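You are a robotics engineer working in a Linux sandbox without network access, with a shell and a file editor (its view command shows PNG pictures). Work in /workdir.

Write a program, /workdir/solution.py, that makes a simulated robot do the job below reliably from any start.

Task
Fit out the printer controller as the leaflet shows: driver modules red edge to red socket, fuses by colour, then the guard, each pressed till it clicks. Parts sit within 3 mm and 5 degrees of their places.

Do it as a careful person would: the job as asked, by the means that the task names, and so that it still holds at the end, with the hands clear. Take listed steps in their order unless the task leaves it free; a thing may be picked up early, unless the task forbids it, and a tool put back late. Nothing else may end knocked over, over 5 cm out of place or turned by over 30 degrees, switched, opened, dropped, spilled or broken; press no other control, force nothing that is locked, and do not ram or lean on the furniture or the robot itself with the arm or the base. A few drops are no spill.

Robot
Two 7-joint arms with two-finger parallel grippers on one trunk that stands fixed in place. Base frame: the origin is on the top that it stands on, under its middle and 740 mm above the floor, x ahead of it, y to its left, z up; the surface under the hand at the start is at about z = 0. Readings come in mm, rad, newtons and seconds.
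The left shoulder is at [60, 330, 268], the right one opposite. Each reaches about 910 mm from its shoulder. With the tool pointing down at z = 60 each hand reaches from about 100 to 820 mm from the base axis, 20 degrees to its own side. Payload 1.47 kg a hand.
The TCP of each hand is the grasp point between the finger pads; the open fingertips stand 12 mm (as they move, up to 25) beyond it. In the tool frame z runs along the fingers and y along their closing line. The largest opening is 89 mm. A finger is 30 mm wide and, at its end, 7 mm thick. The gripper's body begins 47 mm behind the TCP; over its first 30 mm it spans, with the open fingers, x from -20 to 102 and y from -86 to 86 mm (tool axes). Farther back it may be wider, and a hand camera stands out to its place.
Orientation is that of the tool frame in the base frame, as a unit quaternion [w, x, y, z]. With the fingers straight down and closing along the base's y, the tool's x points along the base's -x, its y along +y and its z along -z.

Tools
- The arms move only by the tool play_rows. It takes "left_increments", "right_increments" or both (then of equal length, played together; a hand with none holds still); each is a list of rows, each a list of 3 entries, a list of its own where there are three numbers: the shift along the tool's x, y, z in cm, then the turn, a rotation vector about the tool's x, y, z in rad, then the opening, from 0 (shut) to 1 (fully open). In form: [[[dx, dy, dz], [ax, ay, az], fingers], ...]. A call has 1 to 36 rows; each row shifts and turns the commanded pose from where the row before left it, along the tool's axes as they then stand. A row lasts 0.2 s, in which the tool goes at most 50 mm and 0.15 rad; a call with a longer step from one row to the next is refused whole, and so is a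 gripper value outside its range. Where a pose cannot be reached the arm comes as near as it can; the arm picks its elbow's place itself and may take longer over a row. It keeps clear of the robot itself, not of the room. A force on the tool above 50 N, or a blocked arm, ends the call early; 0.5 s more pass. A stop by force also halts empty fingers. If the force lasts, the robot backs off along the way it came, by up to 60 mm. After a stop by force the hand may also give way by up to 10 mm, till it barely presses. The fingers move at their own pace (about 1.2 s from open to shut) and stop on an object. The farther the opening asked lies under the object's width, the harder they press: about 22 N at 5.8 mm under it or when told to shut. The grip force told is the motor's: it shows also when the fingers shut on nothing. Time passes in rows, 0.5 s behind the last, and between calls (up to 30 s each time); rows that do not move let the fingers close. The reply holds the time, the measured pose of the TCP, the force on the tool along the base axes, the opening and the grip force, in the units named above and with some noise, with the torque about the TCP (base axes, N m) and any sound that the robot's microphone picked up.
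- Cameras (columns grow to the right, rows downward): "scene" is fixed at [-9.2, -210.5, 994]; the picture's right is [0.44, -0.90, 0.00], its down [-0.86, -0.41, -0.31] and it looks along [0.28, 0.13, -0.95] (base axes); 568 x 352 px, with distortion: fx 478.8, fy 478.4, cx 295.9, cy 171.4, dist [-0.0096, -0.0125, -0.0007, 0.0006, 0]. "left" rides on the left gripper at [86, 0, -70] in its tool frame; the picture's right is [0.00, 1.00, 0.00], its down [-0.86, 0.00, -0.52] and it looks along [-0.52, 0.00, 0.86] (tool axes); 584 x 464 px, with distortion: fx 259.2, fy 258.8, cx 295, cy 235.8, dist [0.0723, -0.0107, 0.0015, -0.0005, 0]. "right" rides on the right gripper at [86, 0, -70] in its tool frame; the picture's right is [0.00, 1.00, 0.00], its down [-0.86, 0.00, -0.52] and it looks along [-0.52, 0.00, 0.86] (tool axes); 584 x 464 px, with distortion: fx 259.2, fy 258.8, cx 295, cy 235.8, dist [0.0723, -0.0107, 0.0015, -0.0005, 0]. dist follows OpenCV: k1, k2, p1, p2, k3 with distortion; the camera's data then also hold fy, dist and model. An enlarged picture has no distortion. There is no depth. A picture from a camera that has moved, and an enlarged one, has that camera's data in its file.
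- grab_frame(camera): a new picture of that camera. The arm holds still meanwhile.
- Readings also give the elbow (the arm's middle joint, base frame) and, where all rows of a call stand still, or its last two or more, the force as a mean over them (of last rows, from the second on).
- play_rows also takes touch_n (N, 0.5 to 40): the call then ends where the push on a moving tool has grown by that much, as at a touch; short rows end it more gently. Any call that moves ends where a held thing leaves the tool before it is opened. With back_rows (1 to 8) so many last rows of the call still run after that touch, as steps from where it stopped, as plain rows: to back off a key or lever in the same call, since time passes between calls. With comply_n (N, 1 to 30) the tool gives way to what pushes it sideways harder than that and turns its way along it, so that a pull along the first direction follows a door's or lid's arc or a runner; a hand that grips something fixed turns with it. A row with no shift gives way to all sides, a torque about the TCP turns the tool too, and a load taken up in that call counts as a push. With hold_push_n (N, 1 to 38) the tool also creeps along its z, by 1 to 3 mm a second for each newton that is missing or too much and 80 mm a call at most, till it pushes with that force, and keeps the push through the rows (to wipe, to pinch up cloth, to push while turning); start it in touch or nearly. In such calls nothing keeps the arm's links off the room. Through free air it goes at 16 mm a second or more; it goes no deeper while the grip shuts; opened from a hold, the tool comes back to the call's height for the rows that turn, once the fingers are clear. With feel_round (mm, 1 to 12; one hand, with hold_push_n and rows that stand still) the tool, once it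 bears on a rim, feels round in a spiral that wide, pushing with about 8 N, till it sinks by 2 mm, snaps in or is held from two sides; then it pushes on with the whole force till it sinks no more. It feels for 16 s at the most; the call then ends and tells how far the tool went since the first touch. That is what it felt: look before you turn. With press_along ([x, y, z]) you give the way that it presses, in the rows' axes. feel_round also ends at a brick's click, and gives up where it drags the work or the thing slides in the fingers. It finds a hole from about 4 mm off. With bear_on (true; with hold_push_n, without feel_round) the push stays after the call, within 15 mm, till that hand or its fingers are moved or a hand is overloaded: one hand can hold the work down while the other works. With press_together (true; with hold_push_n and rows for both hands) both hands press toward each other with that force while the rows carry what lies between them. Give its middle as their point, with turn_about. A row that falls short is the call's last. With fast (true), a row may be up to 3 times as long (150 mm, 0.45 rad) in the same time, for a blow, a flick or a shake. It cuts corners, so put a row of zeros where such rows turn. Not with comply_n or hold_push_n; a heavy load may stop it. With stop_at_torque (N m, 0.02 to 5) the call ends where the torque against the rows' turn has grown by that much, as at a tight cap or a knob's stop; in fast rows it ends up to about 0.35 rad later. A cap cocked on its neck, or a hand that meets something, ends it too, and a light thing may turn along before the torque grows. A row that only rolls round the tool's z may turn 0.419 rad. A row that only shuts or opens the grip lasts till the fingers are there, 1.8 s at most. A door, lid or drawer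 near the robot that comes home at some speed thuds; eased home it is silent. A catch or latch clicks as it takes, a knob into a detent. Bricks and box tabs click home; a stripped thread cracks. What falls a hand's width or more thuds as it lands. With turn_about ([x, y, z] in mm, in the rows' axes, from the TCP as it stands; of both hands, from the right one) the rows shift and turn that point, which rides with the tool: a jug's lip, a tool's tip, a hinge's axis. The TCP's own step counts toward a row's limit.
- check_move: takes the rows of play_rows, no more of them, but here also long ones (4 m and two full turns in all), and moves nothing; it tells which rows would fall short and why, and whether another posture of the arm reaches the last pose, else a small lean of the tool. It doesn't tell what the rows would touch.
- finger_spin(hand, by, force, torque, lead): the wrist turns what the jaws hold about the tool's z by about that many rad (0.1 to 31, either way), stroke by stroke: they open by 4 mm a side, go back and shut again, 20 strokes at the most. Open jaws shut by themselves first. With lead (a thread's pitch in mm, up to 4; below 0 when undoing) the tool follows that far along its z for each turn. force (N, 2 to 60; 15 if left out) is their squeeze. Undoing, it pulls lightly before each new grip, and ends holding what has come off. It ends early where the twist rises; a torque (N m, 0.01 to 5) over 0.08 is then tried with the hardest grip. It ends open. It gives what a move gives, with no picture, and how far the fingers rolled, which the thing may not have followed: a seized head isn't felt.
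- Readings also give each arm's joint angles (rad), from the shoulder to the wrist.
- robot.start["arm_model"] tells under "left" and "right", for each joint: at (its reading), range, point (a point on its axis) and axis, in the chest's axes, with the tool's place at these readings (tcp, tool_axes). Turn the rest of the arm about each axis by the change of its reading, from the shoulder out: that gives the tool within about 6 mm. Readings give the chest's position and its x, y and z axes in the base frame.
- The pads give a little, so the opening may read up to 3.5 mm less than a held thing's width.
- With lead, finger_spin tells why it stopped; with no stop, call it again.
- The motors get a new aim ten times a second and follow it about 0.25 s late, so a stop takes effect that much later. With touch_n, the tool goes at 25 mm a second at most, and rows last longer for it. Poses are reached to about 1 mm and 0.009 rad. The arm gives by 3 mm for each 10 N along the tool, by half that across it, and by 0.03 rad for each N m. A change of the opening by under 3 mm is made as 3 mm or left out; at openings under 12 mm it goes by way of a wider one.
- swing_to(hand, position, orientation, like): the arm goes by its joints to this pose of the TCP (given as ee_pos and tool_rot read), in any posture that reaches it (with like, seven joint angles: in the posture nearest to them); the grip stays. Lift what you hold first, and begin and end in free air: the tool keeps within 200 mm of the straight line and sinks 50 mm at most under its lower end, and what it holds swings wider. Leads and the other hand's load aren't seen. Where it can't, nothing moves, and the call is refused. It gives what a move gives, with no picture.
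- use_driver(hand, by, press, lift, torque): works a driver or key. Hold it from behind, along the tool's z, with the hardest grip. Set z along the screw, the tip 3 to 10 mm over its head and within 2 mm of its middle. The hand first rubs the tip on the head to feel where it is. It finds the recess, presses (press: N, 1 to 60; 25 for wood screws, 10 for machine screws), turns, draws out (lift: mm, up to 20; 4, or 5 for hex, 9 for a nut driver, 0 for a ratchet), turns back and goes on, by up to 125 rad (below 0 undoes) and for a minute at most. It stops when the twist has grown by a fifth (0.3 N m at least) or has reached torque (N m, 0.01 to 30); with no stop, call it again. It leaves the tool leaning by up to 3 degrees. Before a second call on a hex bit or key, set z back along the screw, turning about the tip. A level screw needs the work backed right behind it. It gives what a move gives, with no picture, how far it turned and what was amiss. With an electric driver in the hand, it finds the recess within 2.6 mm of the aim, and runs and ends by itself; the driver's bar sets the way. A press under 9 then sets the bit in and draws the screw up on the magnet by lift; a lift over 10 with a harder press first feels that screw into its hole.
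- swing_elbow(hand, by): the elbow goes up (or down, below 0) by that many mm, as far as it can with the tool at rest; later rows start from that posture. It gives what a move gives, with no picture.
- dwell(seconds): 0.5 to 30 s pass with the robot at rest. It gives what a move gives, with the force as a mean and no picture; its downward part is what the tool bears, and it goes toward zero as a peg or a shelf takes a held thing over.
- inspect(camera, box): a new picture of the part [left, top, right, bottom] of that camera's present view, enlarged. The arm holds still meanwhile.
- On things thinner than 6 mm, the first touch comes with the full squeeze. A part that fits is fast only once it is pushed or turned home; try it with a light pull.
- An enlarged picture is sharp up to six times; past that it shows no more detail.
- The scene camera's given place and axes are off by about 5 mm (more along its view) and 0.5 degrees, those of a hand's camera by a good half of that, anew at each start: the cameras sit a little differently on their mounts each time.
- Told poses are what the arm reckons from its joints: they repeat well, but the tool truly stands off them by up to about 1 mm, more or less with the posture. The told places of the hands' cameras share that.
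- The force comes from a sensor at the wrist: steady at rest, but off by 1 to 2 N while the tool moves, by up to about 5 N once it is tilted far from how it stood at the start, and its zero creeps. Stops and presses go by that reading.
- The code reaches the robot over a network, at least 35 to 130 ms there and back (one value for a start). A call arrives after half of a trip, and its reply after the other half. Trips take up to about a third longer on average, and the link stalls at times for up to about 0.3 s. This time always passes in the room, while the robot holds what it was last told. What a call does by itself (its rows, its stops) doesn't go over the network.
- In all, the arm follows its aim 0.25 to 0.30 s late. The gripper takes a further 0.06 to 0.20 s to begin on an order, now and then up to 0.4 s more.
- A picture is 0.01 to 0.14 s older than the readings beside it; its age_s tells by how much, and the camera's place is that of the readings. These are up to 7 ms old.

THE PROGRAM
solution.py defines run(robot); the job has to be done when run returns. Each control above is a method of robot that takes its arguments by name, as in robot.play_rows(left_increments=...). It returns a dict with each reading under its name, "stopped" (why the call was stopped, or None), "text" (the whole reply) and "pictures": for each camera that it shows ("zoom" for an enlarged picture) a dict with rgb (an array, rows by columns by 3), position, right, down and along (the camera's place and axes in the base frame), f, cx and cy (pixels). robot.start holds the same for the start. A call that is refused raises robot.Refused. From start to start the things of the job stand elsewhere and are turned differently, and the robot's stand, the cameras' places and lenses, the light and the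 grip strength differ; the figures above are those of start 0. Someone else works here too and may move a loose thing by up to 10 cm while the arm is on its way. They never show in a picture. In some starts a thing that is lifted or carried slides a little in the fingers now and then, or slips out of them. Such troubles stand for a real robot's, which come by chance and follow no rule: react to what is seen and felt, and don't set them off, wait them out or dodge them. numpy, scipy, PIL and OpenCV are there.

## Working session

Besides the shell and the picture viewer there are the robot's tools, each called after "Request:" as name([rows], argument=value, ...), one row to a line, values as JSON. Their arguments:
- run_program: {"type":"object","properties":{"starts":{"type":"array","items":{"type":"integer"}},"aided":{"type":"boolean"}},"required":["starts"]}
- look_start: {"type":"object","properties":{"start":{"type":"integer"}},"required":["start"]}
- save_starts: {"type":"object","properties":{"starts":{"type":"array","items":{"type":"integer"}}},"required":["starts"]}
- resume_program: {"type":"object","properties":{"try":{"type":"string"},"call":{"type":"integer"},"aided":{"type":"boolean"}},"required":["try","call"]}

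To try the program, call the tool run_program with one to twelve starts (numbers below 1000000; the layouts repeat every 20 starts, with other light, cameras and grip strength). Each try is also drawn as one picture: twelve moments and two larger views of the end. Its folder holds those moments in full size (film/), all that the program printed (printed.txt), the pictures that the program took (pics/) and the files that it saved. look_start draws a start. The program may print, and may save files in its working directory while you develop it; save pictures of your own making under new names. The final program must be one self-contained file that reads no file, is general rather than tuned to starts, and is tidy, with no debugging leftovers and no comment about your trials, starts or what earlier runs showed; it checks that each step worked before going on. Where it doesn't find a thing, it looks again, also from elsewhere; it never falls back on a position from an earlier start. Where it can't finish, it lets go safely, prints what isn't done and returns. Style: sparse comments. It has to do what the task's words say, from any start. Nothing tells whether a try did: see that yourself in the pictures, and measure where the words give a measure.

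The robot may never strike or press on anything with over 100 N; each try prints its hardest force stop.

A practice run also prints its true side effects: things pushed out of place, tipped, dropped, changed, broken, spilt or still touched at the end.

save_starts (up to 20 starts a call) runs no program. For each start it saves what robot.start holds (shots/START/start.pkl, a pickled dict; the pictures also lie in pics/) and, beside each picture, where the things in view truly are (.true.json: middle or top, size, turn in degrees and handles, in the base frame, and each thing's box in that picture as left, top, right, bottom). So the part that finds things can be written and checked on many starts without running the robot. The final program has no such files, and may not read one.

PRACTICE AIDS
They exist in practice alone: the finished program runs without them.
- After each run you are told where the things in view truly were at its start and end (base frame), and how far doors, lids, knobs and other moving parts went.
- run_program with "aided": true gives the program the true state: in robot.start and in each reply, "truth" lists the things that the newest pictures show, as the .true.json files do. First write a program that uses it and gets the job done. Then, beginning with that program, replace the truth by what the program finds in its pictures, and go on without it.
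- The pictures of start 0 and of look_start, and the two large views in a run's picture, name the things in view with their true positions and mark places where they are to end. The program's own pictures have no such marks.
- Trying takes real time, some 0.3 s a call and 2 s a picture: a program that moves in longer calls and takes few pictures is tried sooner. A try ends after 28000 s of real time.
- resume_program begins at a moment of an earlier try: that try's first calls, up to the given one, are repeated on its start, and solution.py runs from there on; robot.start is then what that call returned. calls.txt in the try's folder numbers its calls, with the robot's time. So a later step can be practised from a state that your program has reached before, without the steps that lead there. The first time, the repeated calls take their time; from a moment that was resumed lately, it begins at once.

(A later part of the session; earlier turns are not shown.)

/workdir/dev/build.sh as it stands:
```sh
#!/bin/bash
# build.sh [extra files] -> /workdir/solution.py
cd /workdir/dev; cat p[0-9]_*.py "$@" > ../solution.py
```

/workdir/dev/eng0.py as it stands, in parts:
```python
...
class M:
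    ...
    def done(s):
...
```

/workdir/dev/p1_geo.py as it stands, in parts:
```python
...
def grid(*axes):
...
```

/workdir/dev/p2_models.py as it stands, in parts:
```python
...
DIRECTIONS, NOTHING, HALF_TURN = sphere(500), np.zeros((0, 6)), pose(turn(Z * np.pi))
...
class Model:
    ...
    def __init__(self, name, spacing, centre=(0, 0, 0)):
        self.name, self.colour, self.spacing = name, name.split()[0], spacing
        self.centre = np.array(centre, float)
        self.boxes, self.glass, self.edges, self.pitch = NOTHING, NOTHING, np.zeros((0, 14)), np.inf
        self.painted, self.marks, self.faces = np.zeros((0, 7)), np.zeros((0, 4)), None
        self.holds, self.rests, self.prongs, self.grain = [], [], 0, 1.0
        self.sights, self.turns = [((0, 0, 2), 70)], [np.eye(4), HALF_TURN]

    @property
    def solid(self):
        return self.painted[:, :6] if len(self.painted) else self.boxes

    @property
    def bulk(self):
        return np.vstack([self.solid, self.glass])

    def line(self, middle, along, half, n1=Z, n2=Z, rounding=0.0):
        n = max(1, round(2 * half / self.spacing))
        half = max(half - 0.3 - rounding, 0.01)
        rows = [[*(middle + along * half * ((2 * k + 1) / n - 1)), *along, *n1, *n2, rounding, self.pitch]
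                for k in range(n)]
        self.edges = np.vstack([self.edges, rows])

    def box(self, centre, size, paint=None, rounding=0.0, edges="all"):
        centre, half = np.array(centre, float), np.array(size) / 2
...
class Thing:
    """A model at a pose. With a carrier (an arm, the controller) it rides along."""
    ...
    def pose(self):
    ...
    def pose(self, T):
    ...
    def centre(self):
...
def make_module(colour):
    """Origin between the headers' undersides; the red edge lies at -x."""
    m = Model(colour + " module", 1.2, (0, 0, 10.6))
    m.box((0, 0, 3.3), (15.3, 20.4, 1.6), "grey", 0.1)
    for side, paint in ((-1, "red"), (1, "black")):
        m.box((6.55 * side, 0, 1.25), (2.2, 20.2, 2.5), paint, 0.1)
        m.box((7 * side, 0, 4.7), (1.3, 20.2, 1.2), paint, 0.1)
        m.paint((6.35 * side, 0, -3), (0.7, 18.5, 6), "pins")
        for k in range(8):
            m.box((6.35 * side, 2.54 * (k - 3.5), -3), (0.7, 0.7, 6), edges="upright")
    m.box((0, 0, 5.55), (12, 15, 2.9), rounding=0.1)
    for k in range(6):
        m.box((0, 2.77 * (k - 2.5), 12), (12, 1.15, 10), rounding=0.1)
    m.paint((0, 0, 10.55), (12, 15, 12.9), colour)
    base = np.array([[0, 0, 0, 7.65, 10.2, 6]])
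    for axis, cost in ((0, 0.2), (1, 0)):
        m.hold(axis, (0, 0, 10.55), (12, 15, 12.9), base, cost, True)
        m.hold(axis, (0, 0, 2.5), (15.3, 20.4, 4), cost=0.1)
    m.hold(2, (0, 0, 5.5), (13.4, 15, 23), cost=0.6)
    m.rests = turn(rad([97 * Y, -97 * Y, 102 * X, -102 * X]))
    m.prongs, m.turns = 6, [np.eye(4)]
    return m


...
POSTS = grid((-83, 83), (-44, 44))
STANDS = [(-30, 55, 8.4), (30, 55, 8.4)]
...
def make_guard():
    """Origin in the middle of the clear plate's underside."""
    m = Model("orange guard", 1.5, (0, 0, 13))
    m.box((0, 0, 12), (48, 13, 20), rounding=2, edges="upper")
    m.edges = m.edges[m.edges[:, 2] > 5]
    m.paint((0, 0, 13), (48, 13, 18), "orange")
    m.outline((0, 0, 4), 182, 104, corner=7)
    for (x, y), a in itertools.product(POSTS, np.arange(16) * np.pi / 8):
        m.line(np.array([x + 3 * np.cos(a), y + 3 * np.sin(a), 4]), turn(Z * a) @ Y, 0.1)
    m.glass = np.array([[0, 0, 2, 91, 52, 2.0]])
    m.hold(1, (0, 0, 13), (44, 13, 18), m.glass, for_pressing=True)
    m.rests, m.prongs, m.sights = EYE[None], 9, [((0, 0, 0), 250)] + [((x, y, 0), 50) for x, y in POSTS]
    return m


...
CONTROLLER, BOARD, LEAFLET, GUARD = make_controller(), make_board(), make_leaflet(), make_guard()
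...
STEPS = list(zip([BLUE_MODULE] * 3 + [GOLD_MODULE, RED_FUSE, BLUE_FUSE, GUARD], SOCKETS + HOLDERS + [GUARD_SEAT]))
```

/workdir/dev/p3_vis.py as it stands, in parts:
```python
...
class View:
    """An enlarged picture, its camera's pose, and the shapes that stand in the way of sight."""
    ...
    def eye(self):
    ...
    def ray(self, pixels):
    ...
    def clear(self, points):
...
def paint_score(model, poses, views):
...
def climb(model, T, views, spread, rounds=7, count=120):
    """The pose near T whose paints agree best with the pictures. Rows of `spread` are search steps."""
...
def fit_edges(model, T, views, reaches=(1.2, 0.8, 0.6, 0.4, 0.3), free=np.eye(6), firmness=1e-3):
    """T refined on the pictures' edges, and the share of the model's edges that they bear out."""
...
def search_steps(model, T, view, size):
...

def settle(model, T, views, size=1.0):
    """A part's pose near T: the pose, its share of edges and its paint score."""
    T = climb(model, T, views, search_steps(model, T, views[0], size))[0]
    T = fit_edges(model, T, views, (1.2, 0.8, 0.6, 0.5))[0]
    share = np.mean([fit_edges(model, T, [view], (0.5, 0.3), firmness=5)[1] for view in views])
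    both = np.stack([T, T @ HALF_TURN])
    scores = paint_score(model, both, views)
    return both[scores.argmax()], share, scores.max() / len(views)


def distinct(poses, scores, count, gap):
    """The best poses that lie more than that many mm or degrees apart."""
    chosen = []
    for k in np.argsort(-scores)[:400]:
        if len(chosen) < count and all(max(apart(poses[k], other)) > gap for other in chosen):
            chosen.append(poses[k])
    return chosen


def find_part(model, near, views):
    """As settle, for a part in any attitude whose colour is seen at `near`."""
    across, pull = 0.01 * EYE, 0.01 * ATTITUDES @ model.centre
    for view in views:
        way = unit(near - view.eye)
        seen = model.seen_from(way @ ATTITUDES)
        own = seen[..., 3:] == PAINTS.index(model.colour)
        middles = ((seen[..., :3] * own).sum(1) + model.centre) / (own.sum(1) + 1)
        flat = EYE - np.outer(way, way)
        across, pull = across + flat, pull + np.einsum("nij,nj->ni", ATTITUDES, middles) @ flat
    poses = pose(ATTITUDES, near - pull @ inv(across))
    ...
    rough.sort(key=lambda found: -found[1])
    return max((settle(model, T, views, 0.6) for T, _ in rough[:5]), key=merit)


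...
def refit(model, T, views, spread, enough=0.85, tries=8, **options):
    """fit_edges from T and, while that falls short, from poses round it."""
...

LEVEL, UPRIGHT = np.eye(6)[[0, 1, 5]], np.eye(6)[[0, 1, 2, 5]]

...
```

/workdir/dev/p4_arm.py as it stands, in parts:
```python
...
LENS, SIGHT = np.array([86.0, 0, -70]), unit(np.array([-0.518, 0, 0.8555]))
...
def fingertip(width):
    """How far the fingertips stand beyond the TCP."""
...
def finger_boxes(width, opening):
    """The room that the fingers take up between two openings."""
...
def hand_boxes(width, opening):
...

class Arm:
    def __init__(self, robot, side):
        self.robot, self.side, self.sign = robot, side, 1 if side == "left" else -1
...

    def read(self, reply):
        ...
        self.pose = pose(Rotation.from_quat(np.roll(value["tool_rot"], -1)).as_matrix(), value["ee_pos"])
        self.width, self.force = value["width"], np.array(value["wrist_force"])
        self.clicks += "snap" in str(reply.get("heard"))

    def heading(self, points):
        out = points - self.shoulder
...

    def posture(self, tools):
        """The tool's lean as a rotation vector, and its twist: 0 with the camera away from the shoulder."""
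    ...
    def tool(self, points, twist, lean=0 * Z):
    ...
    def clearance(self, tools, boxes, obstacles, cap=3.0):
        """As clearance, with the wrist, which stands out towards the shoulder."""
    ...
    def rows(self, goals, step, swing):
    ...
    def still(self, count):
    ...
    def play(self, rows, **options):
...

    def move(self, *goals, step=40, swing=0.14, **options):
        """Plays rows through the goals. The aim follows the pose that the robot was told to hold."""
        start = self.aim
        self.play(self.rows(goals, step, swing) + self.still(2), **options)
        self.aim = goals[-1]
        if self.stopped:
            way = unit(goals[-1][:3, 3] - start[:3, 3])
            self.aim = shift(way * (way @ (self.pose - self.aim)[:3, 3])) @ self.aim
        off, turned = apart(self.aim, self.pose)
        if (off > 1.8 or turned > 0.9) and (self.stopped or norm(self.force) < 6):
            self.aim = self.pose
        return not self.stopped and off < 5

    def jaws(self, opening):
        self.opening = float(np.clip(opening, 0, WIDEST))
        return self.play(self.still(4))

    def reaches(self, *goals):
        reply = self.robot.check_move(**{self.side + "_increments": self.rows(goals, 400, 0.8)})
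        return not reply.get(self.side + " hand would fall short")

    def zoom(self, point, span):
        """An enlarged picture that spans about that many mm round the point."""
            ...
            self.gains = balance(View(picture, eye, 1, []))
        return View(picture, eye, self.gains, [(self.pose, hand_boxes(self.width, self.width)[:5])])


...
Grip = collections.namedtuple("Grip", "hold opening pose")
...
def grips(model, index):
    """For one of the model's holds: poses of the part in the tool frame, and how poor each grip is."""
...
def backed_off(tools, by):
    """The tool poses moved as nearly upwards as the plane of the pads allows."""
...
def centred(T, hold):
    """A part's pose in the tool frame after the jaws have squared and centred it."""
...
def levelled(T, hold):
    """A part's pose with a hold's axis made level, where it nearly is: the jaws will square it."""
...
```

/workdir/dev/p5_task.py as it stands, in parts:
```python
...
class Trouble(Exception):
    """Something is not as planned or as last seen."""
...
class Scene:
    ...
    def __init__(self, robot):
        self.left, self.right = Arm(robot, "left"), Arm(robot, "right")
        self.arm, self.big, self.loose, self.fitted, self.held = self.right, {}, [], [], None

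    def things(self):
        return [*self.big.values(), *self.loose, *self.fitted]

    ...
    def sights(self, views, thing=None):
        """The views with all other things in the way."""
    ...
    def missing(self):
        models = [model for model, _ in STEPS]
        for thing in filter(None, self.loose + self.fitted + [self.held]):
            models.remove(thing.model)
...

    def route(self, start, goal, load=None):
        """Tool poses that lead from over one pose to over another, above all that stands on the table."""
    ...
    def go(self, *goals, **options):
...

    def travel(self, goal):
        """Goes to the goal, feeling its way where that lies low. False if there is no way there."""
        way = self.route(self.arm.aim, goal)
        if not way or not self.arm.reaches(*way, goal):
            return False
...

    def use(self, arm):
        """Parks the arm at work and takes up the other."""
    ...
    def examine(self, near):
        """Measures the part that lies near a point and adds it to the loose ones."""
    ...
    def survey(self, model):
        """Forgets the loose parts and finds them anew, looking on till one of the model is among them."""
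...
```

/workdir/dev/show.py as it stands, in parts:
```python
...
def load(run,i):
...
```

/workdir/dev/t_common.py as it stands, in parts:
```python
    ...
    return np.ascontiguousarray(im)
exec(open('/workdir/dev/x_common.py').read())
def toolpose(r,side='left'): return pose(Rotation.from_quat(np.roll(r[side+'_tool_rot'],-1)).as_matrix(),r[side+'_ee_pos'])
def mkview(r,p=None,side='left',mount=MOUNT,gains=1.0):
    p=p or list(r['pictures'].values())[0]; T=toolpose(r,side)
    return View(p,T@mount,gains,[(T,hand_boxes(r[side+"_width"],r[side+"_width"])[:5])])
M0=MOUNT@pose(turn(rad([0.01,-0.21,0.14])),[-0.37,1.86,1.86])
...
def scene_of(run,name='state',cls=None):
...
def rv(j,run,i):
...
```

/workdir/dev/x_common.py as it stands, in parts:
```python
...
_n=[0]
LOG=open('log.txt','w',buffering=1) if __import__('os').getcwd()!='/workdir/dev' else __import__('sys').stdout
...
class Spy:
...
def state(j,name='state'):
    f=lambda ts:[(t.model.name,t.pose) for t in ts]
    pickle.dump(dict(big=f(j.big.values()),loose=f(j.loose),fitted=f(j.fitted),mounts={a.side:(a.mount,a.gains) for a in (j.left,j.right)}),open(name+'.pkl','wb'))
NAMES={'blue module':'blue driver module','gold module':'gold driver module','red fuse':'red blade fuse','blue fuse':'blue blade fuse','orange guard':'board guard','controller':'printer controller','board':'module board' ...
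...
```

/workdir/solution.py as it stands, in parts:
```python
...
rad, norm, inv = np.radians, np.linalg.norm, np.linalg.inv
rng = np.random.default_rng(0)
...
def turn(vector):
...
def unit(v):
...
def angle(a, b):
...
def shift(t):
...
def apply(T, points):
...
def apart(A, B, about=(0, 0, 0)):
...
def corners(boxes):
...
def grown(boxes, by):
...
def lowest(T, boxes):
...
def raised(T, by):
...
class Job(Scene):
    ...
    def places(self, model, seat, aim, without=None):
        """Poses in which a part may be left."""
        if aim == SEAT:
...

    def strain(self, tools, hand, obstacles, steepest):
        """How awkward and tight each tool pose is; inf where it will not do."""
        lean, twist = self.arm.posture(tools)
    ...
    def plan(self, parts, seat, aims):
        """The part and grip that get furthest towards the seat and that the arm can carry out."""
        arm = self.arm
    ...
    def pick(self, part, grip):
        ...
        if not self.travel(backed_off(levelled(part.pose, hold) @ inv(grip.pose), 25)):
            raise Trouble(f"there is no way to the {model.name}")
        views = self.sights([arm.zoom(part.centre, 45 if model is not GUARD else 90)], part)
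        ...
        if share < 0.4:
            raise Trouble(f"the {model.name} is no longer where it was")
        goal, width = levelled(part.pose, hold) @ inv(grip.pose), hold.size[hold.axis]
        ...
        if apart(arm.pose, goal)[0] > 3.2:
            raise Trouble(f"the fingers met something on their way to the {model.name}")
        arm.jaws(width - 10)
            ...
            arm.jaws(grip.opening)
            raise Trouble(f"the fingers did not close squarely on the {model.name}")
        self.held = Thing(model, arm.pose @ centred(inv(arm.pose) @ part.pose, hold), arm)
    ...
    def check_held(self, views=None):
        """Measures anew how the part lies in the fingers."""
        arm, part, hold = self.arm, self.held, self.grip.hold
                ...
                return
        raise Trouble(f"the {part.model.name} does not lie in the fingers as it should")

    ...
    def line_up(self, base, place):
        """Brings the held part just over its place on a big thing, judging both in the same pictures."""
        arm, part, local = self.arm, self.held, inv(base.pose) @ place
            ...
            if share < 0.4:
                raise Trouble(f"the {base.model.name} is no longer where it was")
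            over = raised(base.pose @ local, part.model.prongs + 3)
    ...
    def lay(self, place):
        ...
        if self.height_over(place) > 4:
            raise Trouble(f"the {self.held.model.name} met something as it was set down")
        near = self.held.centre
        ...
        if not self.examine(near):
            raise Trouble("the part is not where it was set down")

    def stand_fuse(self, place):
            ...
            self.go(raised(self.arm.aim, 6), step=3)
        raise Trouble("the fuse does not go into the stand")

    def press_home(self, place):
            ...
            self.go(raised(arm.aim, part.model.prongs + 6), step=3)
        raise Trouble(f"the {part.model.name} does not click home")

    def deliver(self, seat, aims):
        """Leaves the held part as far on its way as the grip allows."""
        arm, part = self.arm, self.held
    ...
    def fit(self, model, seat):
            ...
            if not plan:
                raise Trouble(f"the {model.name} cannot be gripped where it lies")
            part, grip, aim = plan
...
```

View /workdir/v/a.png

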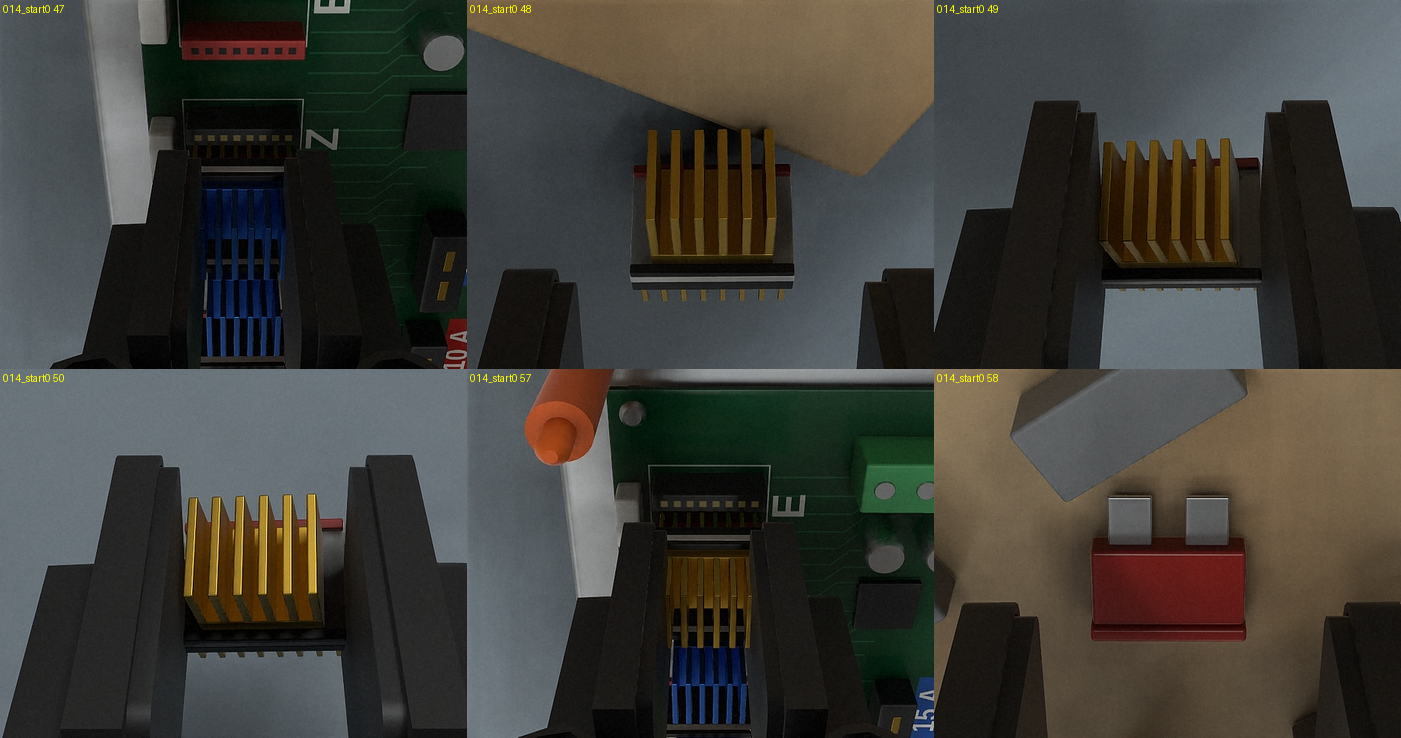

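```bash
cd /workdir; cat dev/x8.py; cat runs/015_start0/printed.txt | head -60
```

```text
def run(robot):
    r=Spy(robot); j=Job(r); a=j.left
    P=pose(a.tool(np.array([300,-50,330.]),0)[:3,:3],(300,-50,330.))
    j.use(j.left); j.travel(P); P=raised(P,-130); a.move(P)
    e=lambda: (a.pose-P)[:3,3].round(1).tolist()
    o=[]
    for k in range(5): a.play(a.still(3)); o.append(e())
    print('still',o)
    o=[]
    for k in range(6): a.move(raised(P,5),P,step=2.5); o.append(e())
    print('updown',o)
    o=[]
    for k in range(1,9): a.move(raised(shift(X*.25*k)@P,5),shift(X*.25*k)@P,step=2.5); o.append(e())
    print('x.25 updown',o)
    a.move(P); o=[]
    for k in range(1,11): a.move(shift(Y*.25*k)@P); o.append(e())
    print('y.25 plain',o)
    a.move(raised(P,10)); o=[]
    for k in range(1,11): a.move(raised(P,10-k),step=1.1); o.append(e())
    print('down 1',o)
    a.move(raised(P,10)); o=[]
    for k in range(1,11): a.play(a.rows([raised(P,10-k)],1.1,.1)); a.aim=raised(P,10-k); o.append(e())
    print('down 1 nostill',o)
    for amp in (2,):
        o=[]
        for k in range(8):
            Q=shift(X*.25*k)@P
            a.move(*[shift(amp*(1-n/8)*np.array([np.cos(n*2.2),np.sin(n*2.2),np.cos(n*3.1)]))@Q for n in range(9)]); o.append(e())
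        print('dither x.25',o)
    o=[]
    for k in range(8):
        a.move(shift(-X*3)@P,shift(X*.25*k)@P,step=1); o.append(e())
    print('from -x',o)
still [[0.2, 0.7, 0.1], [0.2, 0.7, 0.1], [0.2, 0.7, 0.1], [0.2, 0.7, 0.1], [0.2, 0.7, 0.1]]
updown [[0.3, -0.2, -0.4], [0.3, 0.0, -0.5], [0.4, -0.1, -0.4], [-0.4, 0.0, -0.4], [-0.3, -0.1, -0.1], [-0.3, 0.1, 0.0]]
x.25 updown [[-0.3, 0.1, 0.1], [0.5, 0.5, 0.3], [0.7, 0.3, -0.1], [0.7, 0.5, -0.1], [1.7, 1.0, -0.2], [1.8, 1.0, -0.2], [1.9, 0.9, -0.4], [1.8, 1.1, -0.2]]
y.25 plain [[0.1, 1.5, 0.0], [0.1, 1.5, 0.0], [0.1, 1.5, 0.0], [-0.1, 2.6, -0.4], [-0.1, 2.6, -0.4], [-0.1, 2.6, -0.4], [-0.1, 2.6, -0.4], [-0.6, 3.4, -0.2], [-0.6, 3.4, -0.2], [-0.5, 3.4, -0.2]]
down 1 [[-0.5, 1.3, 8.7], [-0.6, 1.3, 7.6], [-0.6, 1.4, 6.6], [-0.4, 1.4, 5.4], [-0.6, 1.5, 4.6], [-0.5, 1.4, 3.3], [-0.4, 1.3, 2.5], [-0.5, 1.5, 1.3], [-0.5, 1.4, 0.5], [-0.5, 1.5, -0.6]]
down 1 nostill [[-0.4, 0.9, 9.2], [-0.7, 1.0, 8.2], [-0.5, 1.1, 7.1], [-0.5, 1.1, 6.0], [-0.7, 1.1, 4.9], [-0.7, 1.1, 3.7], [-0.7, 1.2, 2.4], [-0.7, 1.2, 1.5], [-0.7, 1.3, 0.4], [-0.7, 1.3, -0.5]]
dither x.25 [[-0.5, 1.6, 0.1], [-0.3, 1.8, 0.1], [0.9, -0.3, -0.1], [0.5, 0.0, -0.4], [1.0, 0.0, -0.3], [1.6, -0.7, -0.6], [2.0, -0.2, -0.5], [2.2, -0.1, 0.0]]
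from -x [[0.4, 0.2, 0.0], [0.6, 0.2, -0.2], [1.0, -0.9, -0.5], [1.5, -0.6, -0.9], [1.5, -0.5, -0.9], [1.2, -0.6, -0.9], [2.4, -0.1, -0.8], [1.8, -0.1, -0.3]]
```

```bash
cd /workdir/dev; python3 - <<'E'
import re
s=open('p4_arm.py').read()
s=s.replace('''        self.width, self.force = value["width"], np.array(value["wrist_force"])
''','''        self.width, self.force, self.joints = value["width"], np.array(value["wrist_force"]), value["joint angles"]
''')
s=s.replace('''        return View(picture, eye, self.gains, [(self.pose, hand_boxes(self.width, self.width)[:5])])
''','''        return View(picture, eye, self.gains, [(self.pose, sight_boxes(self.width))])
''')
s=s.replace('''class Arm:
''','''def sight_boxes(width):
    """What the hand's own camera sees of the hand."""
    return np.vstack([finger_boxes(width, width)] + [[0, side * (width / 2 + 27), -44, 19, 19, 34] for side in (-1, 1)])


class Arm:
''')
s=s.replace('''    def heading(self, points):''','''    @property
    def gripping(self):
        return self.width > self.opening + 1.5

    @property
    def twisted(self):
        return self.joints[5] < 0.15 or max(abs(self.joints[2]), abs(self.joints[4])) > 1.3

    def heading(self, points):''')
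s=s.replace('''    def reaches(self, *goals):''','''    def swing(self, goal):
        """Goes to the goal by the joints, into the posture with the elbow up and the wrist straight."""
        self.read(self.robot.swing_to(hand=self.side, position=goal[:3, 3].tolist(),
                                      orientation=np.roll(Rotation.from_matrix(goal[:3, :3]).as_quat(), 1).tolist(),
                                      like=[-float(self.heading(goal[:3, 3])), -0.3, 0, 2, 0, 1.3, 0]))
        self.aim = self.pose

    def reaches(self, *goals):''')
open('p4_arm.py','w').write(s)
s=open('t_common.py').read()
s=s.replace('hand_boxes(r[side+"_width"],r[side+"_width"])[:5]','sight_boxes(r[side+"_width"])')
open('t_common.py','w').write(s)
s=open('p2_models.py').read()
s=s.replace('(15.3, 20.4, 4), cost=0.1)','(15.3, 20.4, 4), cost=0.7)')
open('p2_models.py','w').write(s)
E
cat > t_screen.py <<'E'
from t_common import *
j=scene_of('014_start0'); ims=[]
for i in (0,4,48,57,58,49):
    v=rv(j,'014_start0',i); im=(255*(np.clip(v.rgb,0,255)/255.)**0.6).astype(np.uint8)
    px=grid(np.arange(0,v.size[0],6),np.arange(0,v.size[1],6)); c=v.clear(v.eye+v.ray(px)*150)
    for x,y in px[~c].astype(int): im[y,x]=(0,255,0); im[y,x+1]=(0,255,0)
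    ims.append(im)
mosaic(ims,'/workdir/v/a.png',3,.8)
E
python3 t_screen.py; python3 - <<'E'
import pickle,glob
r=pickle.load(open(glob.glob('/workdir/runs/014_start0/057*')[0],'rb')); print(r['left_joint angles'])
E
grep -h 'commanded pose' /workdir/runs/014*/log.txt | sed 's/.*stopped/stopped/' | sed -E 's/row [0-9]+/row N/; s/[0-9]+\.[0-9]+/X/g' | cut -c1-330 | sort | uniq -c | sort -rn | head
```

```text
[1.759, 0.853, -0.89, 1.531, 0.721, 1.1, -0.712]
     33 stopped in row N (left hand): the force on the tool changed by as much as was asked; the commanded pose now lies on the row's line, as far along as the tool got 
      8 stopped in row N (left hand): it sank and bears again, or is held from two sides; the commanded pose is now the measured one {'the left tool went since the first touch': [-X, X, -X], 'heard': 'snap'}
      2 stopped in row N (left hand): it sank and bears again, or is held from two sides; the commanded pose is now the measured one {'the left tool went since the first touch': [-X, -X, -X], 'heard': 'snap'}
      1 stopped in row N (left hand): the held thing left the tool; the commanded pose is now the measured one 
```

View /workdir/v/a.png

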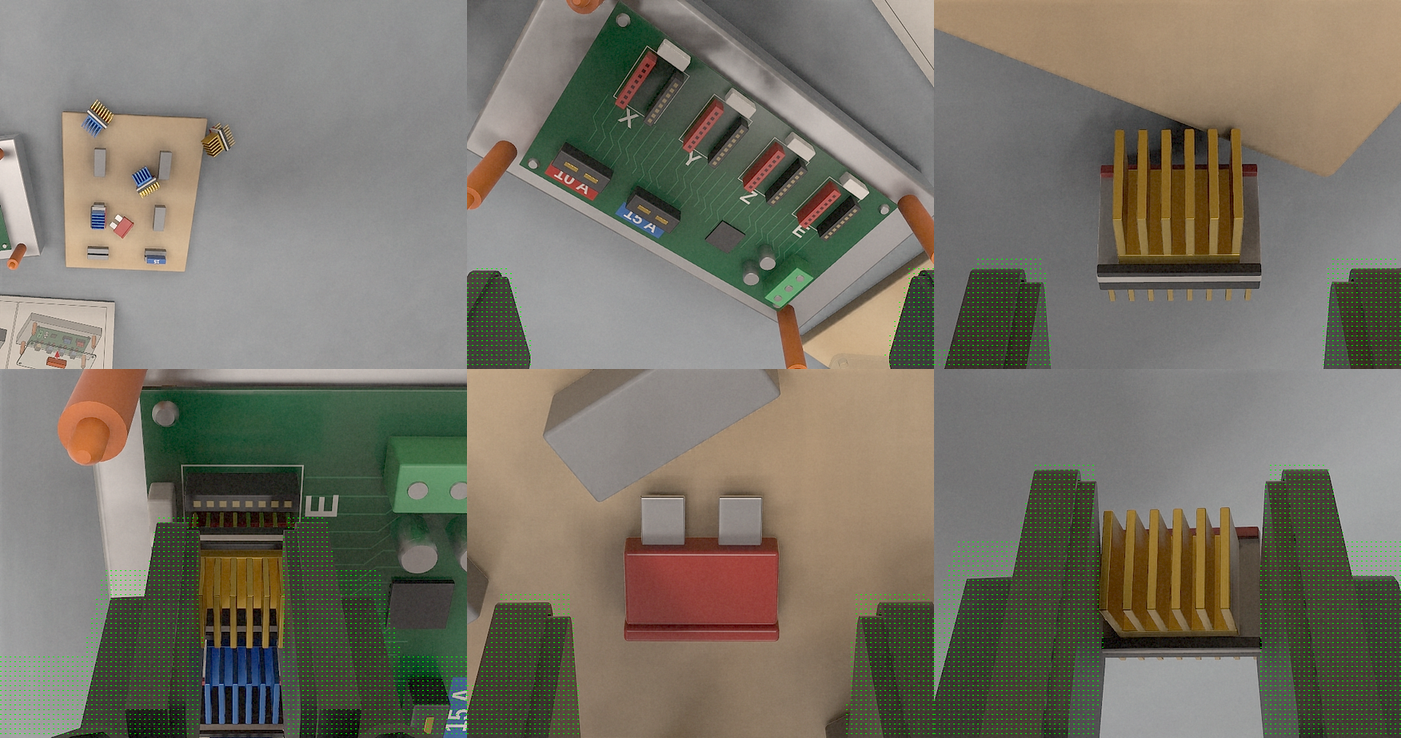

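```bash
cd /workdir/dev; python3 - <<'E'
s=open('p4_arm.py').read()
old=s[s.index('    def move(self, *goals'):s.index('    def jaws(self')]
new='''    def move(self, *goals, step=40, swing=0.14, **options):
        """Plays rows through the goals. The aim follows the pose that the robot was told to hold."""
        start = self.aim
        self.play(self.rows(goals, step, swing) + self.still(2), **options)
        self.aim = goals[-1]
        if self.stopped:
            way = unit(goals[-1][:3, 3] - start[:3, 3])
            self.aim = shift(way * (way @ (self.pose - self.aim)[:3, 3])) @ self.aim
        off, turned = apart(self.aim, self.pose)
        if "the measured one" in str(self.stopped) or (off > 1.8 or turned > 0.9) and (self.stopped or norm(self.force) < 6):
            self.aim = self.pose
        return not self.stopped and off < 9

    def press(self, force, rows, **options):
        """Pushes along the fingers and tells whether something clicked."""
        clicks = self.clicks
        self.play(self.still(rows), hold_push_n=force, **options)
        self.aim = self.pose
        return self.clicks > clicks

'''
s=s.replace(old,new)
s=s.replace('''        return self.joints[5] < 0.15 or max(abs(self.joints[2]), abs(self.joints[4])) > 1.3
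''','''        return self.pose[2, 2] < -0.95 and (self.joints[5] < 0.15 or max(np.abs(self.joints)[[2, 4]]) > 1.4)
''')
open('p4_arm.py','w').write(s)

s=open('p3_vis.py').read()
old=s[s.index('def settle('):s.index('def distinct(')]
new='''def settle(model, T, views, size=1.0):
    """A part's pose near T and its share of edges."""
    T = climb(model, T, views, search_steps(model, T, views[0], size))[0]
    T = fit_edges(model, T, views, (1.2, 0.8, 0.6, 0.5))[0]
    return T, np.mean([fit_edges(model, T, [view], (0.5, 0.3), firmness=5)[1] for view in views])


def way_round(model, T, views):
    """T or T after half a turn, whichever the paints bear out, and its paint score."""
    both = np.stack([T, T @ HALF_TURN])
    scores = paint_score(model, both, views)
    return both[scores.argmax()], scores.max() / len(views)


'''
s=s.replace(old,new)
s=s.replace('''    """As settle, for a part in any attitude whose colour is seen at `near`."""''','''    """The pose, share of edges and paint score of a part in any attitude whose colour is seen at `near`."""''')
s=s.replace('''    return max((settle(model, T, views, 0.6) for T, _ in rough[:5]), key=merit)
''','''    finds = []
    for T, _ in rough[:5]:
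        T, share = settle(model, T, views, 0.6)
        T, score = way_round(model, T, views)
        finds.append((T, share, score))
    return max(finds, key=merit)
''')
s=s.replace('''LEVEL, UPRIGHT =''','''def track(model, T, views):
    """A part's pose where it was last known or, if the pictures do not bear that out, near there."""
    best = refit(model, T, views, np.eye(6) * (0.6, 0.6, 0.6, 0.015, 0.015, 0.015), 0.8, firmness=4)
    for size in (0.6, 1, 1.5, 2):
        if best[1] < 0.7:
            found = settle(model, T, views, size)
            best = found if found[1] > best[1] + 0.05 else best
    return best


LEVEL, UPRIGHT =''')
open('p3_vis.py','w').write(s)

s=open('p5_task.py').read()
s=s.replace("self.arm, self.big, self.loose, self.fitted, self.held = self.right, {}, [], [], None","self.arm, self.big, self.loose, self.fitted, self.held = self.right, {}, [], {}, None")
s=s.replace("*self.loose, *self.fitted]","*self.loose, *self.fitted.values()]")
s=s.replace("filter(None, self.loose + self.fitted + [self.held])","filter(None, [*self.loose, *self.fitted.values(), self.held])")
s=s.replace('''        way = self.route(self.arm.aim, goal)
        if not way or''','''        self.untwist()
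        way = self.route(self.arm.aim, goal)
        if not way or''')
s=s.replace('''    def travel(self, goal):''','''    def untwist(self):
        """Brings a wrist that has flipped over back to its usual posture, high above the table."""
        arm = self.arm
        if arm.twisted:
            high = shift((340, 280 * arm.sign, 400) - arm.aim[:3, 3]) @ arm.aim
            for way in ([raised(arm.aim, 400 - arm.aim[2, 3])], self.route(arm.aim, high)):
                if way and arm.reaches(*way):
                    self.go(*way)
                    return arm.swing(arm.tool(high[:3, 3], 0))

    def travel(self, goal):''')
open('p5_task.py','w').write(s)
E
cat > p6_job.py <<'E'
SEAT, STAND, LAY = AIMS = "seat", "stand", "lay"
SPOTS = grid(np.arange(300, 481, 45), np.arange(150, 421, 45), [0])
Plan = collections.namedtuple("Plan", "part grip aims")


class Planner(Scene):
    """Chooses grips and places. A part that cannot go straight to its seat is stood up or laid out first."""

    doubt = 0.01

    def free_spot(self, without=None):
        spots, others = SPOTS * (1, self.arm.sign, 1), [t.shape for t in self.things() if t is not without]
        room = clearance(pose(EYE, spots), np.array([[0, 0, 20, 1, 1, 20.0]]), others, 170)
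        return spots[(room - 0.3 * norm(spots - spots.mean(0), axis=1) + rng.normal(0, 4, len(spots))).argmax()]

    def places(self, model, seat, aim, without=None):
        """Poses in which a part may be left."""
        if aim == SEAT:
            return self.big[CONTROLLER].pose @ shift(seat) @ np.array(model.turns)
        if aim == STAND and "fuse" in model.name:
            poses = np.array([self.big[BOARD].pose @ shift(stand) @ T for stand in STANDS for T in model.turns])
            others = [t.shape for t in self.things() if t is not without]
            return poses[clearance(raised(poses, 7), grown(model.solid, 2), others) > -1.6]
        middle, poses = self.free_spot(without), []
        for R in [EYE] if aim == STAND else model.rests:
            for heading in rad([-125, -90, -55, 55, 90, 125] if aim == STAND else [-100, -80, 80, 100]):
                T = pose(turn(Z * (self.arm.heading(middle) + heading - np.arctan2(R[1, 2], R[0, 2]))) @ R, middle)
                poses.append(raised(T, -lowest(T, model.solid)))
        return np.array(poses)

    def strain(self, tools, hand, obstacles, steepest):
        """How awkward and tight each tool pose is; inf where it will not do."""
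        lean, twist = self.arm.posture(tools)
        lean, twist = np.degrees(norm(lean, axis=-1)), np.degrees(np.abs(twist))
        costs = np.where((lean < steepest) & (twist < 155), 0.2 * (lean / 60) ** 2 + 0.2 * (twist / 155) ** 4, np.inf)
        for rise, least, weight in ((0, 0, 0.01), (2.5, 0.8, 0.2), (10, 0.8, 0.05), (25, 0.8, 0.05)):
            ok = np.isfinite(costs)
            gaps = self.arm.clearance(backed_off(tools[ok], rise), hand, obstacles)
            costs[ok] += np.where(gaps > least, weight * (3 - gaps), np.inf)
        return costs

    def options(self, part, seat, aim):
        """Grips by which a loose part can be picked up and left as aimed: cost, part, grip and place."""
        model, obstacles = part.model, self.obstacles(part)
        places, steepest = self.places(model, seat, aim, part), 6 if aim == SEAT else 62
        for (index, hold), (spare, extra) in itertools.product(enumerate(model.holds), ((9, 0), (4.5, 0.3))):
            if aim == SEAT and not hold.for_pressing or not len(places):
                continue
            poses, costs = grips(model, index)
            width = hold.size[hold.axis]
            hand = hand_boxes(width, width + spare)
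            ok = (places[:, 2, :3] @ poses[:, 2, :3].T).min(0) < -np.cos(rad(steepest))
            poses, costs = poses[ok], costs[ok] + extra
            picks = levelled(part.pose, hold) @ inv(poses)
            costs = costs + self.strain(picks, hand, obstacles + [(part.pose, hold.keep_off)], 62)
            best = np.argsort(costs + rng.normal(0, 0.05, len(costs)))[:min(120, np.isfinite(costs).sum())]
            tools = (places[:, None] @ inv(poses[best])).reshape(-1, 4, 4)
            total = costs[best] + self.strain(tools, hand, obstacles, steepest).reshape(len(places), -1)
            for p, g in np.argwhere(np.isfinite(total)):
                yield total[p, g], part, Grip(hold, width + spare, poses[best[g]]), places[p]

    def plan(self, parts, seat, aims):
        """The part and grip that get furthest towards the seat and that the arm can carry out."""
        arm = self.arm
        self.untwist()
        for k, aim in enumerate(aims):
            options = [option for part in parts for option in self.options(part, seat, aim)]
            options.sort(key=lambda option: option[0] + rng.normal(0, self.doubt))
            refused = np.zeros((0, 2, 4, 4))
            for cost, part, grip, place in options:
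                if cost > 2.4 and aim != aims[-1] or len(refused) > 25:
                    break
                pick, put = both = np.stack([levelled(part.pose, grip.hold), place]) @ inv(grip.pose)
                if (np.abs((refused - both) * (60, 60, 60, 1)).max((1, 2, 3)) < 20).any():
                    continue
                arm.opening = grip.opening
                there, on = self.route(arm.aim, pick), self.route(pick, put, Thing(part.model, grip.pose))
                if there and on and arm.reaches(*there, pick, *on, put):
                    return Plan(part, grip, aims[k:])
                refused = np.concatenate([refused, both[None]])
        return None


class Job(Planner):
    """Picks, carries, sets down and presses, and checks each step."""

    def steer(self, goal, within=0.4):
        """Moves to a near goal. The joints stick a little, so a miss is mended by going up and down again."""
        self.go(goal, step=4, touch_n=4)
        for _ in range(5):
            miss = (goal - self.arm.pose)[:3, 3] * (1, 1, 0)
            if norm(miss) > within:
                aim = shift(0.4 * miss) @ self.arm.aim
                self.go(raised(aim, 5), aim, step=2.6)

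    def sink(self, goal):
        """Moves slowly to the goal or to a touch, and eases off till the hand barely presses."""
        arm, rest = self.arm, self.arm.force[2]
        arm.move(goal, step=1, touch_n=3.5)
        for _ in range(3):
            if arm.force[2] - rest > 0.7:
                arm.move(raised(arm.aim, (arm.force[2] - rest) / 2.5), step=1)

    def pick(self, plan):
        arm, part, grip = self.arm, plan.part, plan.grip
        model, hold, arm.opening = part.model, grip.hold, grip.opening
        if not self.travel(backed_off(levelled(part.pose, hold) @ inv(grip.pose), 25)):
            raise Trouble(f"there is no way to the {model.name}")
        T, share = track(model, part.pose, self.sights([arm.zoom(part.centre, model.span)], part))
        if share < 0.5 or apart(T, part.pose, model.centre)[0] > 3:
            raise Trouble(f"the {model.name} is no longer where it was")
        part.pose = T
        goal, width = levelled(part.pose, hold) @ inv(grip.pose), hold.size[hold.axis]
        gap = clearance(goal[None], finger_boxes(width, grip.opening), self.obstacles(part))[0]
        self.steer(backed_off(goal, 10), 0.6)
        self.sink(backed_off(arm.aim, -apart(arm.pose, goal)[0] - (gap + 1.5 if gap < 2 else 0)))
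        if apart(arm.pose, goal)[0] > 3.2:
            raise Trouble(f"the fingers met something on their way to the {model.name}")
        arm.jaws(width - 10)
        if not -3 < arm.width - width < 1.5:
            raise Trouble(f"the fingers did not close squarely on the {model.name}")
        self.loose.remove(part)
        self.held, self.course = Thing(model, arm.pose @ centred(inv(arm.pose) @ part.pose, hold), arm), plan
        self.go(backed_off(arm.aim, 25), step=5)
        self.go(raised(arm.aim, 20), step=10)
        self.check_held()

    def look_at_held(self, lower=0):
        arm, part = self.arm, self.held
        points = [(apply(part.pose, point), span) for point, span in part.model.sights]
        return [arm.zoom(point - Z * lower, span) for point, span in points if norm(point - apply(arm.pose, LENS)) < 160]

    def check_held(self, views=None):
        """Measures anew how the part lies in the fingers."""
        part = self.held
        if not self.arm.gripping:
            raise Trouble(f"the {part.model.name} has left the fingers")
        T, share = track(part.model, part.pose, self.sights(views or self.look_at_held(), part))
        if share < 0.45:
            raise Trouble(f"the {part.model.name} does not lie in the fingers as it should")
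        if norm(apply(T, corners(part.model.bulk)) - apply(part.pose, corners(part.model.bulk)), axis=2).max() > 0.45:
            part.pose = T

    def let_go(self):
        arm = self.arm
        arm.jaws(max(self.course.grip.opening, arm.width + 4))
        self.held = None
        self.go(backed_off(arm.aim, 25), step=5)

    def check_base(self, base, views):
        """Measures anew where the controller or the board lies."""
        T, share = refit(base.model, base.pose, self.sights(views, base), np.eye(6) * (0.8, 0.8, 0.3, 0, 0, 0.005),
                         0.6, reaches=(2, 1.3, 0.8, 0.5, 0.4), free=UPRIGHT, firmness=3)
        if share < 0.4:
            raise Trouble(f"the {base.model.name} is no longer where it was")
        base.pose = T

    def line_up(self, base, local):
        """Brings the held part just over its place on a big thing, judging both in the same pictures."""
        arm, part = self.arm, self.held
        for look in range(4):
            views = self.look_at_held(12 * (look == 0))
            self.check_held(views)
            self.check_base(base, views)
            over = raised(base.pose @ local, part.model.prongs + 3)
            if norm((over - part.pose)[:2, 3]) > 0.4 or max(apart(over, part.pose)) > 1.2:
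                goal = over @ inv(part.local)
                if base.model is CONTROLLER and angle(goal[:3, 2], -Z) > 14:
                    raise Trouble(f"the {part.model.name} has turned in the fingers")
                self.steer(goal, 0.3)
            elif look:
                break
        return base.pose @ local

    def height_over(self, place):
        return (self.held.pose - place)[2, 3]

    def leave(self):
        """Lets go of a part that has been set down, and sees how it has come to lie."""
        near = self.held.centre
        self.let_go()
        if not self.examine(near):
            raise Trouble("the part is not where it was set down")

    def lay(self, place):
        self.check_held()
        self.steer(raised(place, 6) @ inv(self.held.local), 2)
        self.sink(raised(self.arm.aim, -self.height_over(place) - 3))
        if self.height_over(place) > 4:
            raise Trouble(f"the {self.held.model.name} met something as it was set down")
        self.leave()

    def stand_fuse(self, place):
        board = self.big[BOARD]
        local = inv(board.pose) @ place
        for offset in (0, 0.6, -0.6, 1.2, -1.2):
            place = self.line_up(board, local @ shift(Y * offset))
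            self.sink(raised(self.arm.aim, -self.height_over(place) - 0.5))
            if self.height_over(place) < 3:
                return self.leave()
            self.go(raised(self.arm.aim, 6), step=3)
        raise Trouble("the fuse does not go into the stand")

    def misfit(self, part, seat):
        """By how many mm and degrees a part on the controller is off its seat."""
        seats = self.places(part.model, seat, SEAT)
        return min((apart(part.pose, T) for T in seats), key=sum)

    def look_at_seat(self, part, seat):
        """Measures a part in its seat, from where the hand stands over it, and tells whether it is home."""
        arm, model, controller = self.arm, part.model, self.big[CONTROLLER]
        points = [(apply(part.pose, point), span) for point, span in model.sights]
        views = [arm.zoom(point, span) for point, span in points if norm(point - apply(arm.pose, LENS)) < 200]
        self.check_base(controller, views)
        part.pose, share = track(model, part.pose, self.sights(views, part))
        off, turned = self.misfit(part, seat)
        if share < 0.45 or off > model.prongs + 1 or turned > 15:
            raise Trouble(f"the {model.name} is not in its seat")
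        return off < 1.3 and turned < 2.5

    def press_from_top(self, part):
        """Presses on a part with the shut fingers."""
        arm = self.arm
        top = apply(part.pose, Z * corners(part.model.solid)[..., 2].max())
        arm.jaws(0)
        self.steer(arm.tool(top + Z * (fingertip(0) + 6), arm.posture(arm.aim)[1]), 1)
        self.sink(raised(arm.aim, -9))
        arm.press(28, 14)
        self.go(raised(arm.aim, 16), step=4)
        arm.jaws(35)

    def secure(self, part, seat):
        """Makes sure that a part which has been let go in its seat is home."""
        self.fitted[seat] = part
        for _ in range(3):
            if self.look_at_seat(part, seat):
                return
            self.press_from_top(part)
        raise Trouble(f"the {part.model.name} does not stay in its seat")

    def insert(self, place, seat):
        arm, part, controller = self.arm, self.held, self.big[CONTROLLER]
        local, prongs = inv(controller.pose) @ place, part.model.prongs
        for _ in range(3):
            place = self.line_up(controller, local)
            self.sink(raised(arm.aim, -self.height_over(place) - 1))
            if self.height_over(place) > prongs + 3:
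                raise Trouble(f"something lies in the way of the {part.model.name}")
            if arm.press(20, 10, feel_round=2.5):
                self.let_go()
                return self.secure(Thing(part.model, place, controller), seat)
            self.go(raised(arm.aim, prongs + 6), step=3)
        raise Trouble(f"the {part.model.name} does not click home")

    def deliver(self, seat):
        """Leaves the held part as far on its way as the grip allows."""
        arm, part = self.arm, self.held
        hand = hand_boxes(arm.width, self.course.grip.opening)
        for aim in self.course.aims:
            places = self.places(part.model, seat, aim)
            tools = places @ inv(part.local)
            costs = self.strain(raised(tools, 1), hand, self.obstacles(), 12 if aim == SEAT else 68)
            for k in np.argsort(costs + rng.normal(0, self.doubt, len(costs)))[:np.isfinite(costs).sum()]:
                way = self.route(arm.aim, tools[k])
                if way and arm.reaches(*way, tools[k]) and self.travel(raised(tools[k], part.model.prongs + 22)):
                    if aim == SEAT:
                        return self.insert(places[k], seat)
                    if aim == STAND and "fuse" in part.model.name:
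                        return self.stand_fuse(places[k])
                    return self.lay(places[k])
        self.put_aside()

    def put_aside(self):
        """Sets down by touch a part that is held in an unknown or useless way."""
        arm = self.arm
        for twist in rad([0, 70, -70, 130, -130]):
            if self.travel(arm.tool(self.free_spot() + Z * 65, twist)):
                self.sink(raised(arm.aim, -45))
                self.held.pose = arm.pose @ shift(Z * 20)
                return self.leave()
        raise Trouble(f"there is nowhere to put the {self.held.model.name}")

    def take(self, model, seat):
        """Picks up a part of the model or, where none can be gripped, the loose part next to one."""
        if not any(part.model is model for part in self.loose):
            self.survey(model)
        parts = [part for part in self.loose if part.model is model]
        others = sorted((part for part in self.loose if part.model is not model),
                        key=lambda other: min(norm(other.centre - part.centre) for part in parts))
        plan = self.plan(parts, seat, AIMS) or self.plan(others[:1], seat, [LAY])
        if not plan:
            raise Trouble(f"the {model.name} cannot be gripped where it lies")
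        self.pick(plan)

    def back_away(self):
        """Rises clear of the table, with what the fingers still hold."""
        arm = self.arm
        arm.aim = arm.pose
        if not (self.held and arm.gripping):
            self.held = None
            arm.jaws(arm.width + 5)
        if arm.pose[2, 3] < 150:
            arm.move(backed_off(arm.aim, 25), step=5)
            arm.move(raised(arm.aim, 30), step=10)

    def recover(self, model):
        self.back_away()
        self.survey(model)
        if self.held:
            try:
                self.check_held()
            except Trouble:
                self.put_aside()

    def fit(self, model, seat):
        """Gets one part home. After a trouble it backs away and looks at everything anew."""
        troubles = 0
        for attempt in range(16):
            self.doubt = 0.01 + 0.03 * attempt
            try:
                if self.unsure:
                    self.recover(model)
                self.unsure = False
                if not self.held:
                    self.take(model, seat)
                self.deliver(seat)
            except (Trouble, self.arm.robot.Refused) as trouble:
                print("trying again:", trouble)
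                self.fitted.pop(seat, None)
                self.unsure, troubles = True, troubles + 1
            if seat in self.fitted or troubles > 7:
                break
        return seat in self.fitted


E
python3 - <<'E'
s=open('/workdir/dev/p2_models.py').read()
s=s.replace("        self.sights, self.turns = [((0, 0, 2), 70)], [np.eye(4), HALF_TURN]","        self.span, self.sights, self.turns = 45, [((0, 0, 2), 70)], [np.eye(4), HALF_TURN]")
s=s.replace("    m.rests, m.prongs, m.sights = EYE[None], 9, [((0, 0, 0), 250)] + [((x, y, 0), 50) for x, y in POSTS]","    m.rests, m.prongs, m.span = EYE[None], 9, 90\n    m.sights = [((0, 0, 0), 250)] + [((x, y, 0), 50) for x, y in POSTS]")
open('/workdir/dev/p2_models.py','w').write(s)
s=open('/workdir/dev/p6_job.py').read()
s=s.replace('''and checks each step."""

''','''and checks each step."""

    course, unsure = None, False

''')
open('/workdir/dev/p6_job.py','w').write(s)
s=open('/workdir/dev/x_common.py').read()
s=s.replace("fitted=f(j.fitted)","fitted=f(j.fitted.values())")
open('/workdir/dev/x_common.py','w').write(s)
E
cat > x6.py <<'E'
def trace(cls,name,fmt=lambda a,r:''):
    f=getattr(cls,name)
    def g(self,*a,**k):
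        import time
        t=time.time(); print(f'> {name} z#{_n[0]}',file=LOG)
        try: r=f(self,*a,**k)
        except Trouble as e:
            if not hasattr(e,'told'): e.told=1; print(f'!!! TROUBLE in {name}: {e} z#{_n[0]-1}',file=LOG); state(self,f'trouble{_n[0]}')
            raise
        print(f'< {name} {time.time()-t:.0f}s {fmt(self,a,r)}',file=LOG); return r
    setattr(cls,name,g)
def spy_fn(name,fmt):
    f=globals()[name]
    def g(*a,**k):
        r=f(*a,**k); s=fmt(a,k,r)
        if s: print('   '+s+f' zoom#{_n[0]-1}',file=LOG)
        return r
    globals()[name]=g
_d=lambda a,f:f'{a[0].name} {f[1]:.2f} d={(apply(f[0],a[0].centre)-apply(a[1],a[0].centre)).round(2)} {apart(f[0],a[1])[1]:.1f}deg'
spy_fn('find_part',lambda a,k,f:f'find {a[0].name} {len(a[2])} {a[1].round()} {f[1]:.2f} {f[2]:.0f} tilt {angle(f[0][:3,2],Z):.0f}')
spy_fn('refit',lambda a,k,f:'refit '+_d(a,f) if k.get('firmness')==3 else '')
spy_fn('track',lambda a,k,f:'track '+_d(a,f))
spy_fn('locate',lambda a,k,f:f'locate {a[0].name} {f[1]:.2f} {f[0][:3,3].round()}')
def fplan(j,a,r):
    state(j,f'plan{_n[0]}')
    if not r: return 'NONE'
    part,g,aim=r; l,t=j.arm.posture(part.pose@inv(g.pose))
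    return f'{part.model.name} at {part.centre.round()} tilt {angle(part.pose[:3,2],Z):.0f} -> {aim[0]} axis {g.hold.axis} w {g.hold.size[g.hold.axis]} open {g.opening} lean {np.degrees(norm(l)):.0f} twist {np.degrees(t):.0f} hold at {apply(g.pose,g.hold.centre).round(1)} phi {angle(g.pose[:3,2],-Z):.0f}'
trace(Job,'plan',fplan)
for n in ('survey','pick','deliver','insert','stand_fuse','lay','calibrate','put_aside','press_from_top','take','recover','use'): trace(Job,n,lambda j,a,r:'')
trace(Job,'line_up',lambda j,a,r:f'miss {(r-j.held.pose)[:3,3].round(2)} {apart(r,j.held.pose)[1]:.1f}deg')
trace(Job,'check_held',lambda j,a,r:f'G {apply(j.held.local,j.course.grip.hold.centre).round(1)} turned {apart(j.held.local,j.course.grip.pose)[1]:.1f}')
trace(Job,'look_at_seat',lambda j,a,r:f'{r} off {(apply(inv(j.big[CONTROLLER].pose),a[0].pose[:3,3])-a[1]).round(2)} {j.misfit(*a)[1]:.1f}deg')
_h=Job.height_over
def _ho(j,p):
    r=_h(j,p); print(f'   height {r:.2f}',file=LOG); return r
Job.height_over=_ho
E
cat > x7.py <<'E'
WHICH=slice(4,7)
def run(robot):
    import time
    r=Spy(robot); j=Job(r); t0=time.time(); done=[]
    for model,seat in STEPS[WHICH]:
        j.use(j.right if model is GUARD else j.left)
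        done.append(int(j.fit(model,seat)))
        j.back_away()
    state(j)
    print(f'fitted {done}; {time.time()-t0:.0f}s real, {j.arm.reply["time"]:.0f}s sim, {_n[0]} pictures')
E
sed -i 's/troubles > 7/troubles > 2/' p6_job.py
./build.sh x_common.py x6.py x7.py; cd /tmp && python3 -c "
import runpy; runpy.run_path('/workdir/solution.py')" && python3 -m pyflakes /workdir/solution.py 2>&1 | head
```

```text
python3.13: No module named pyflakes
```

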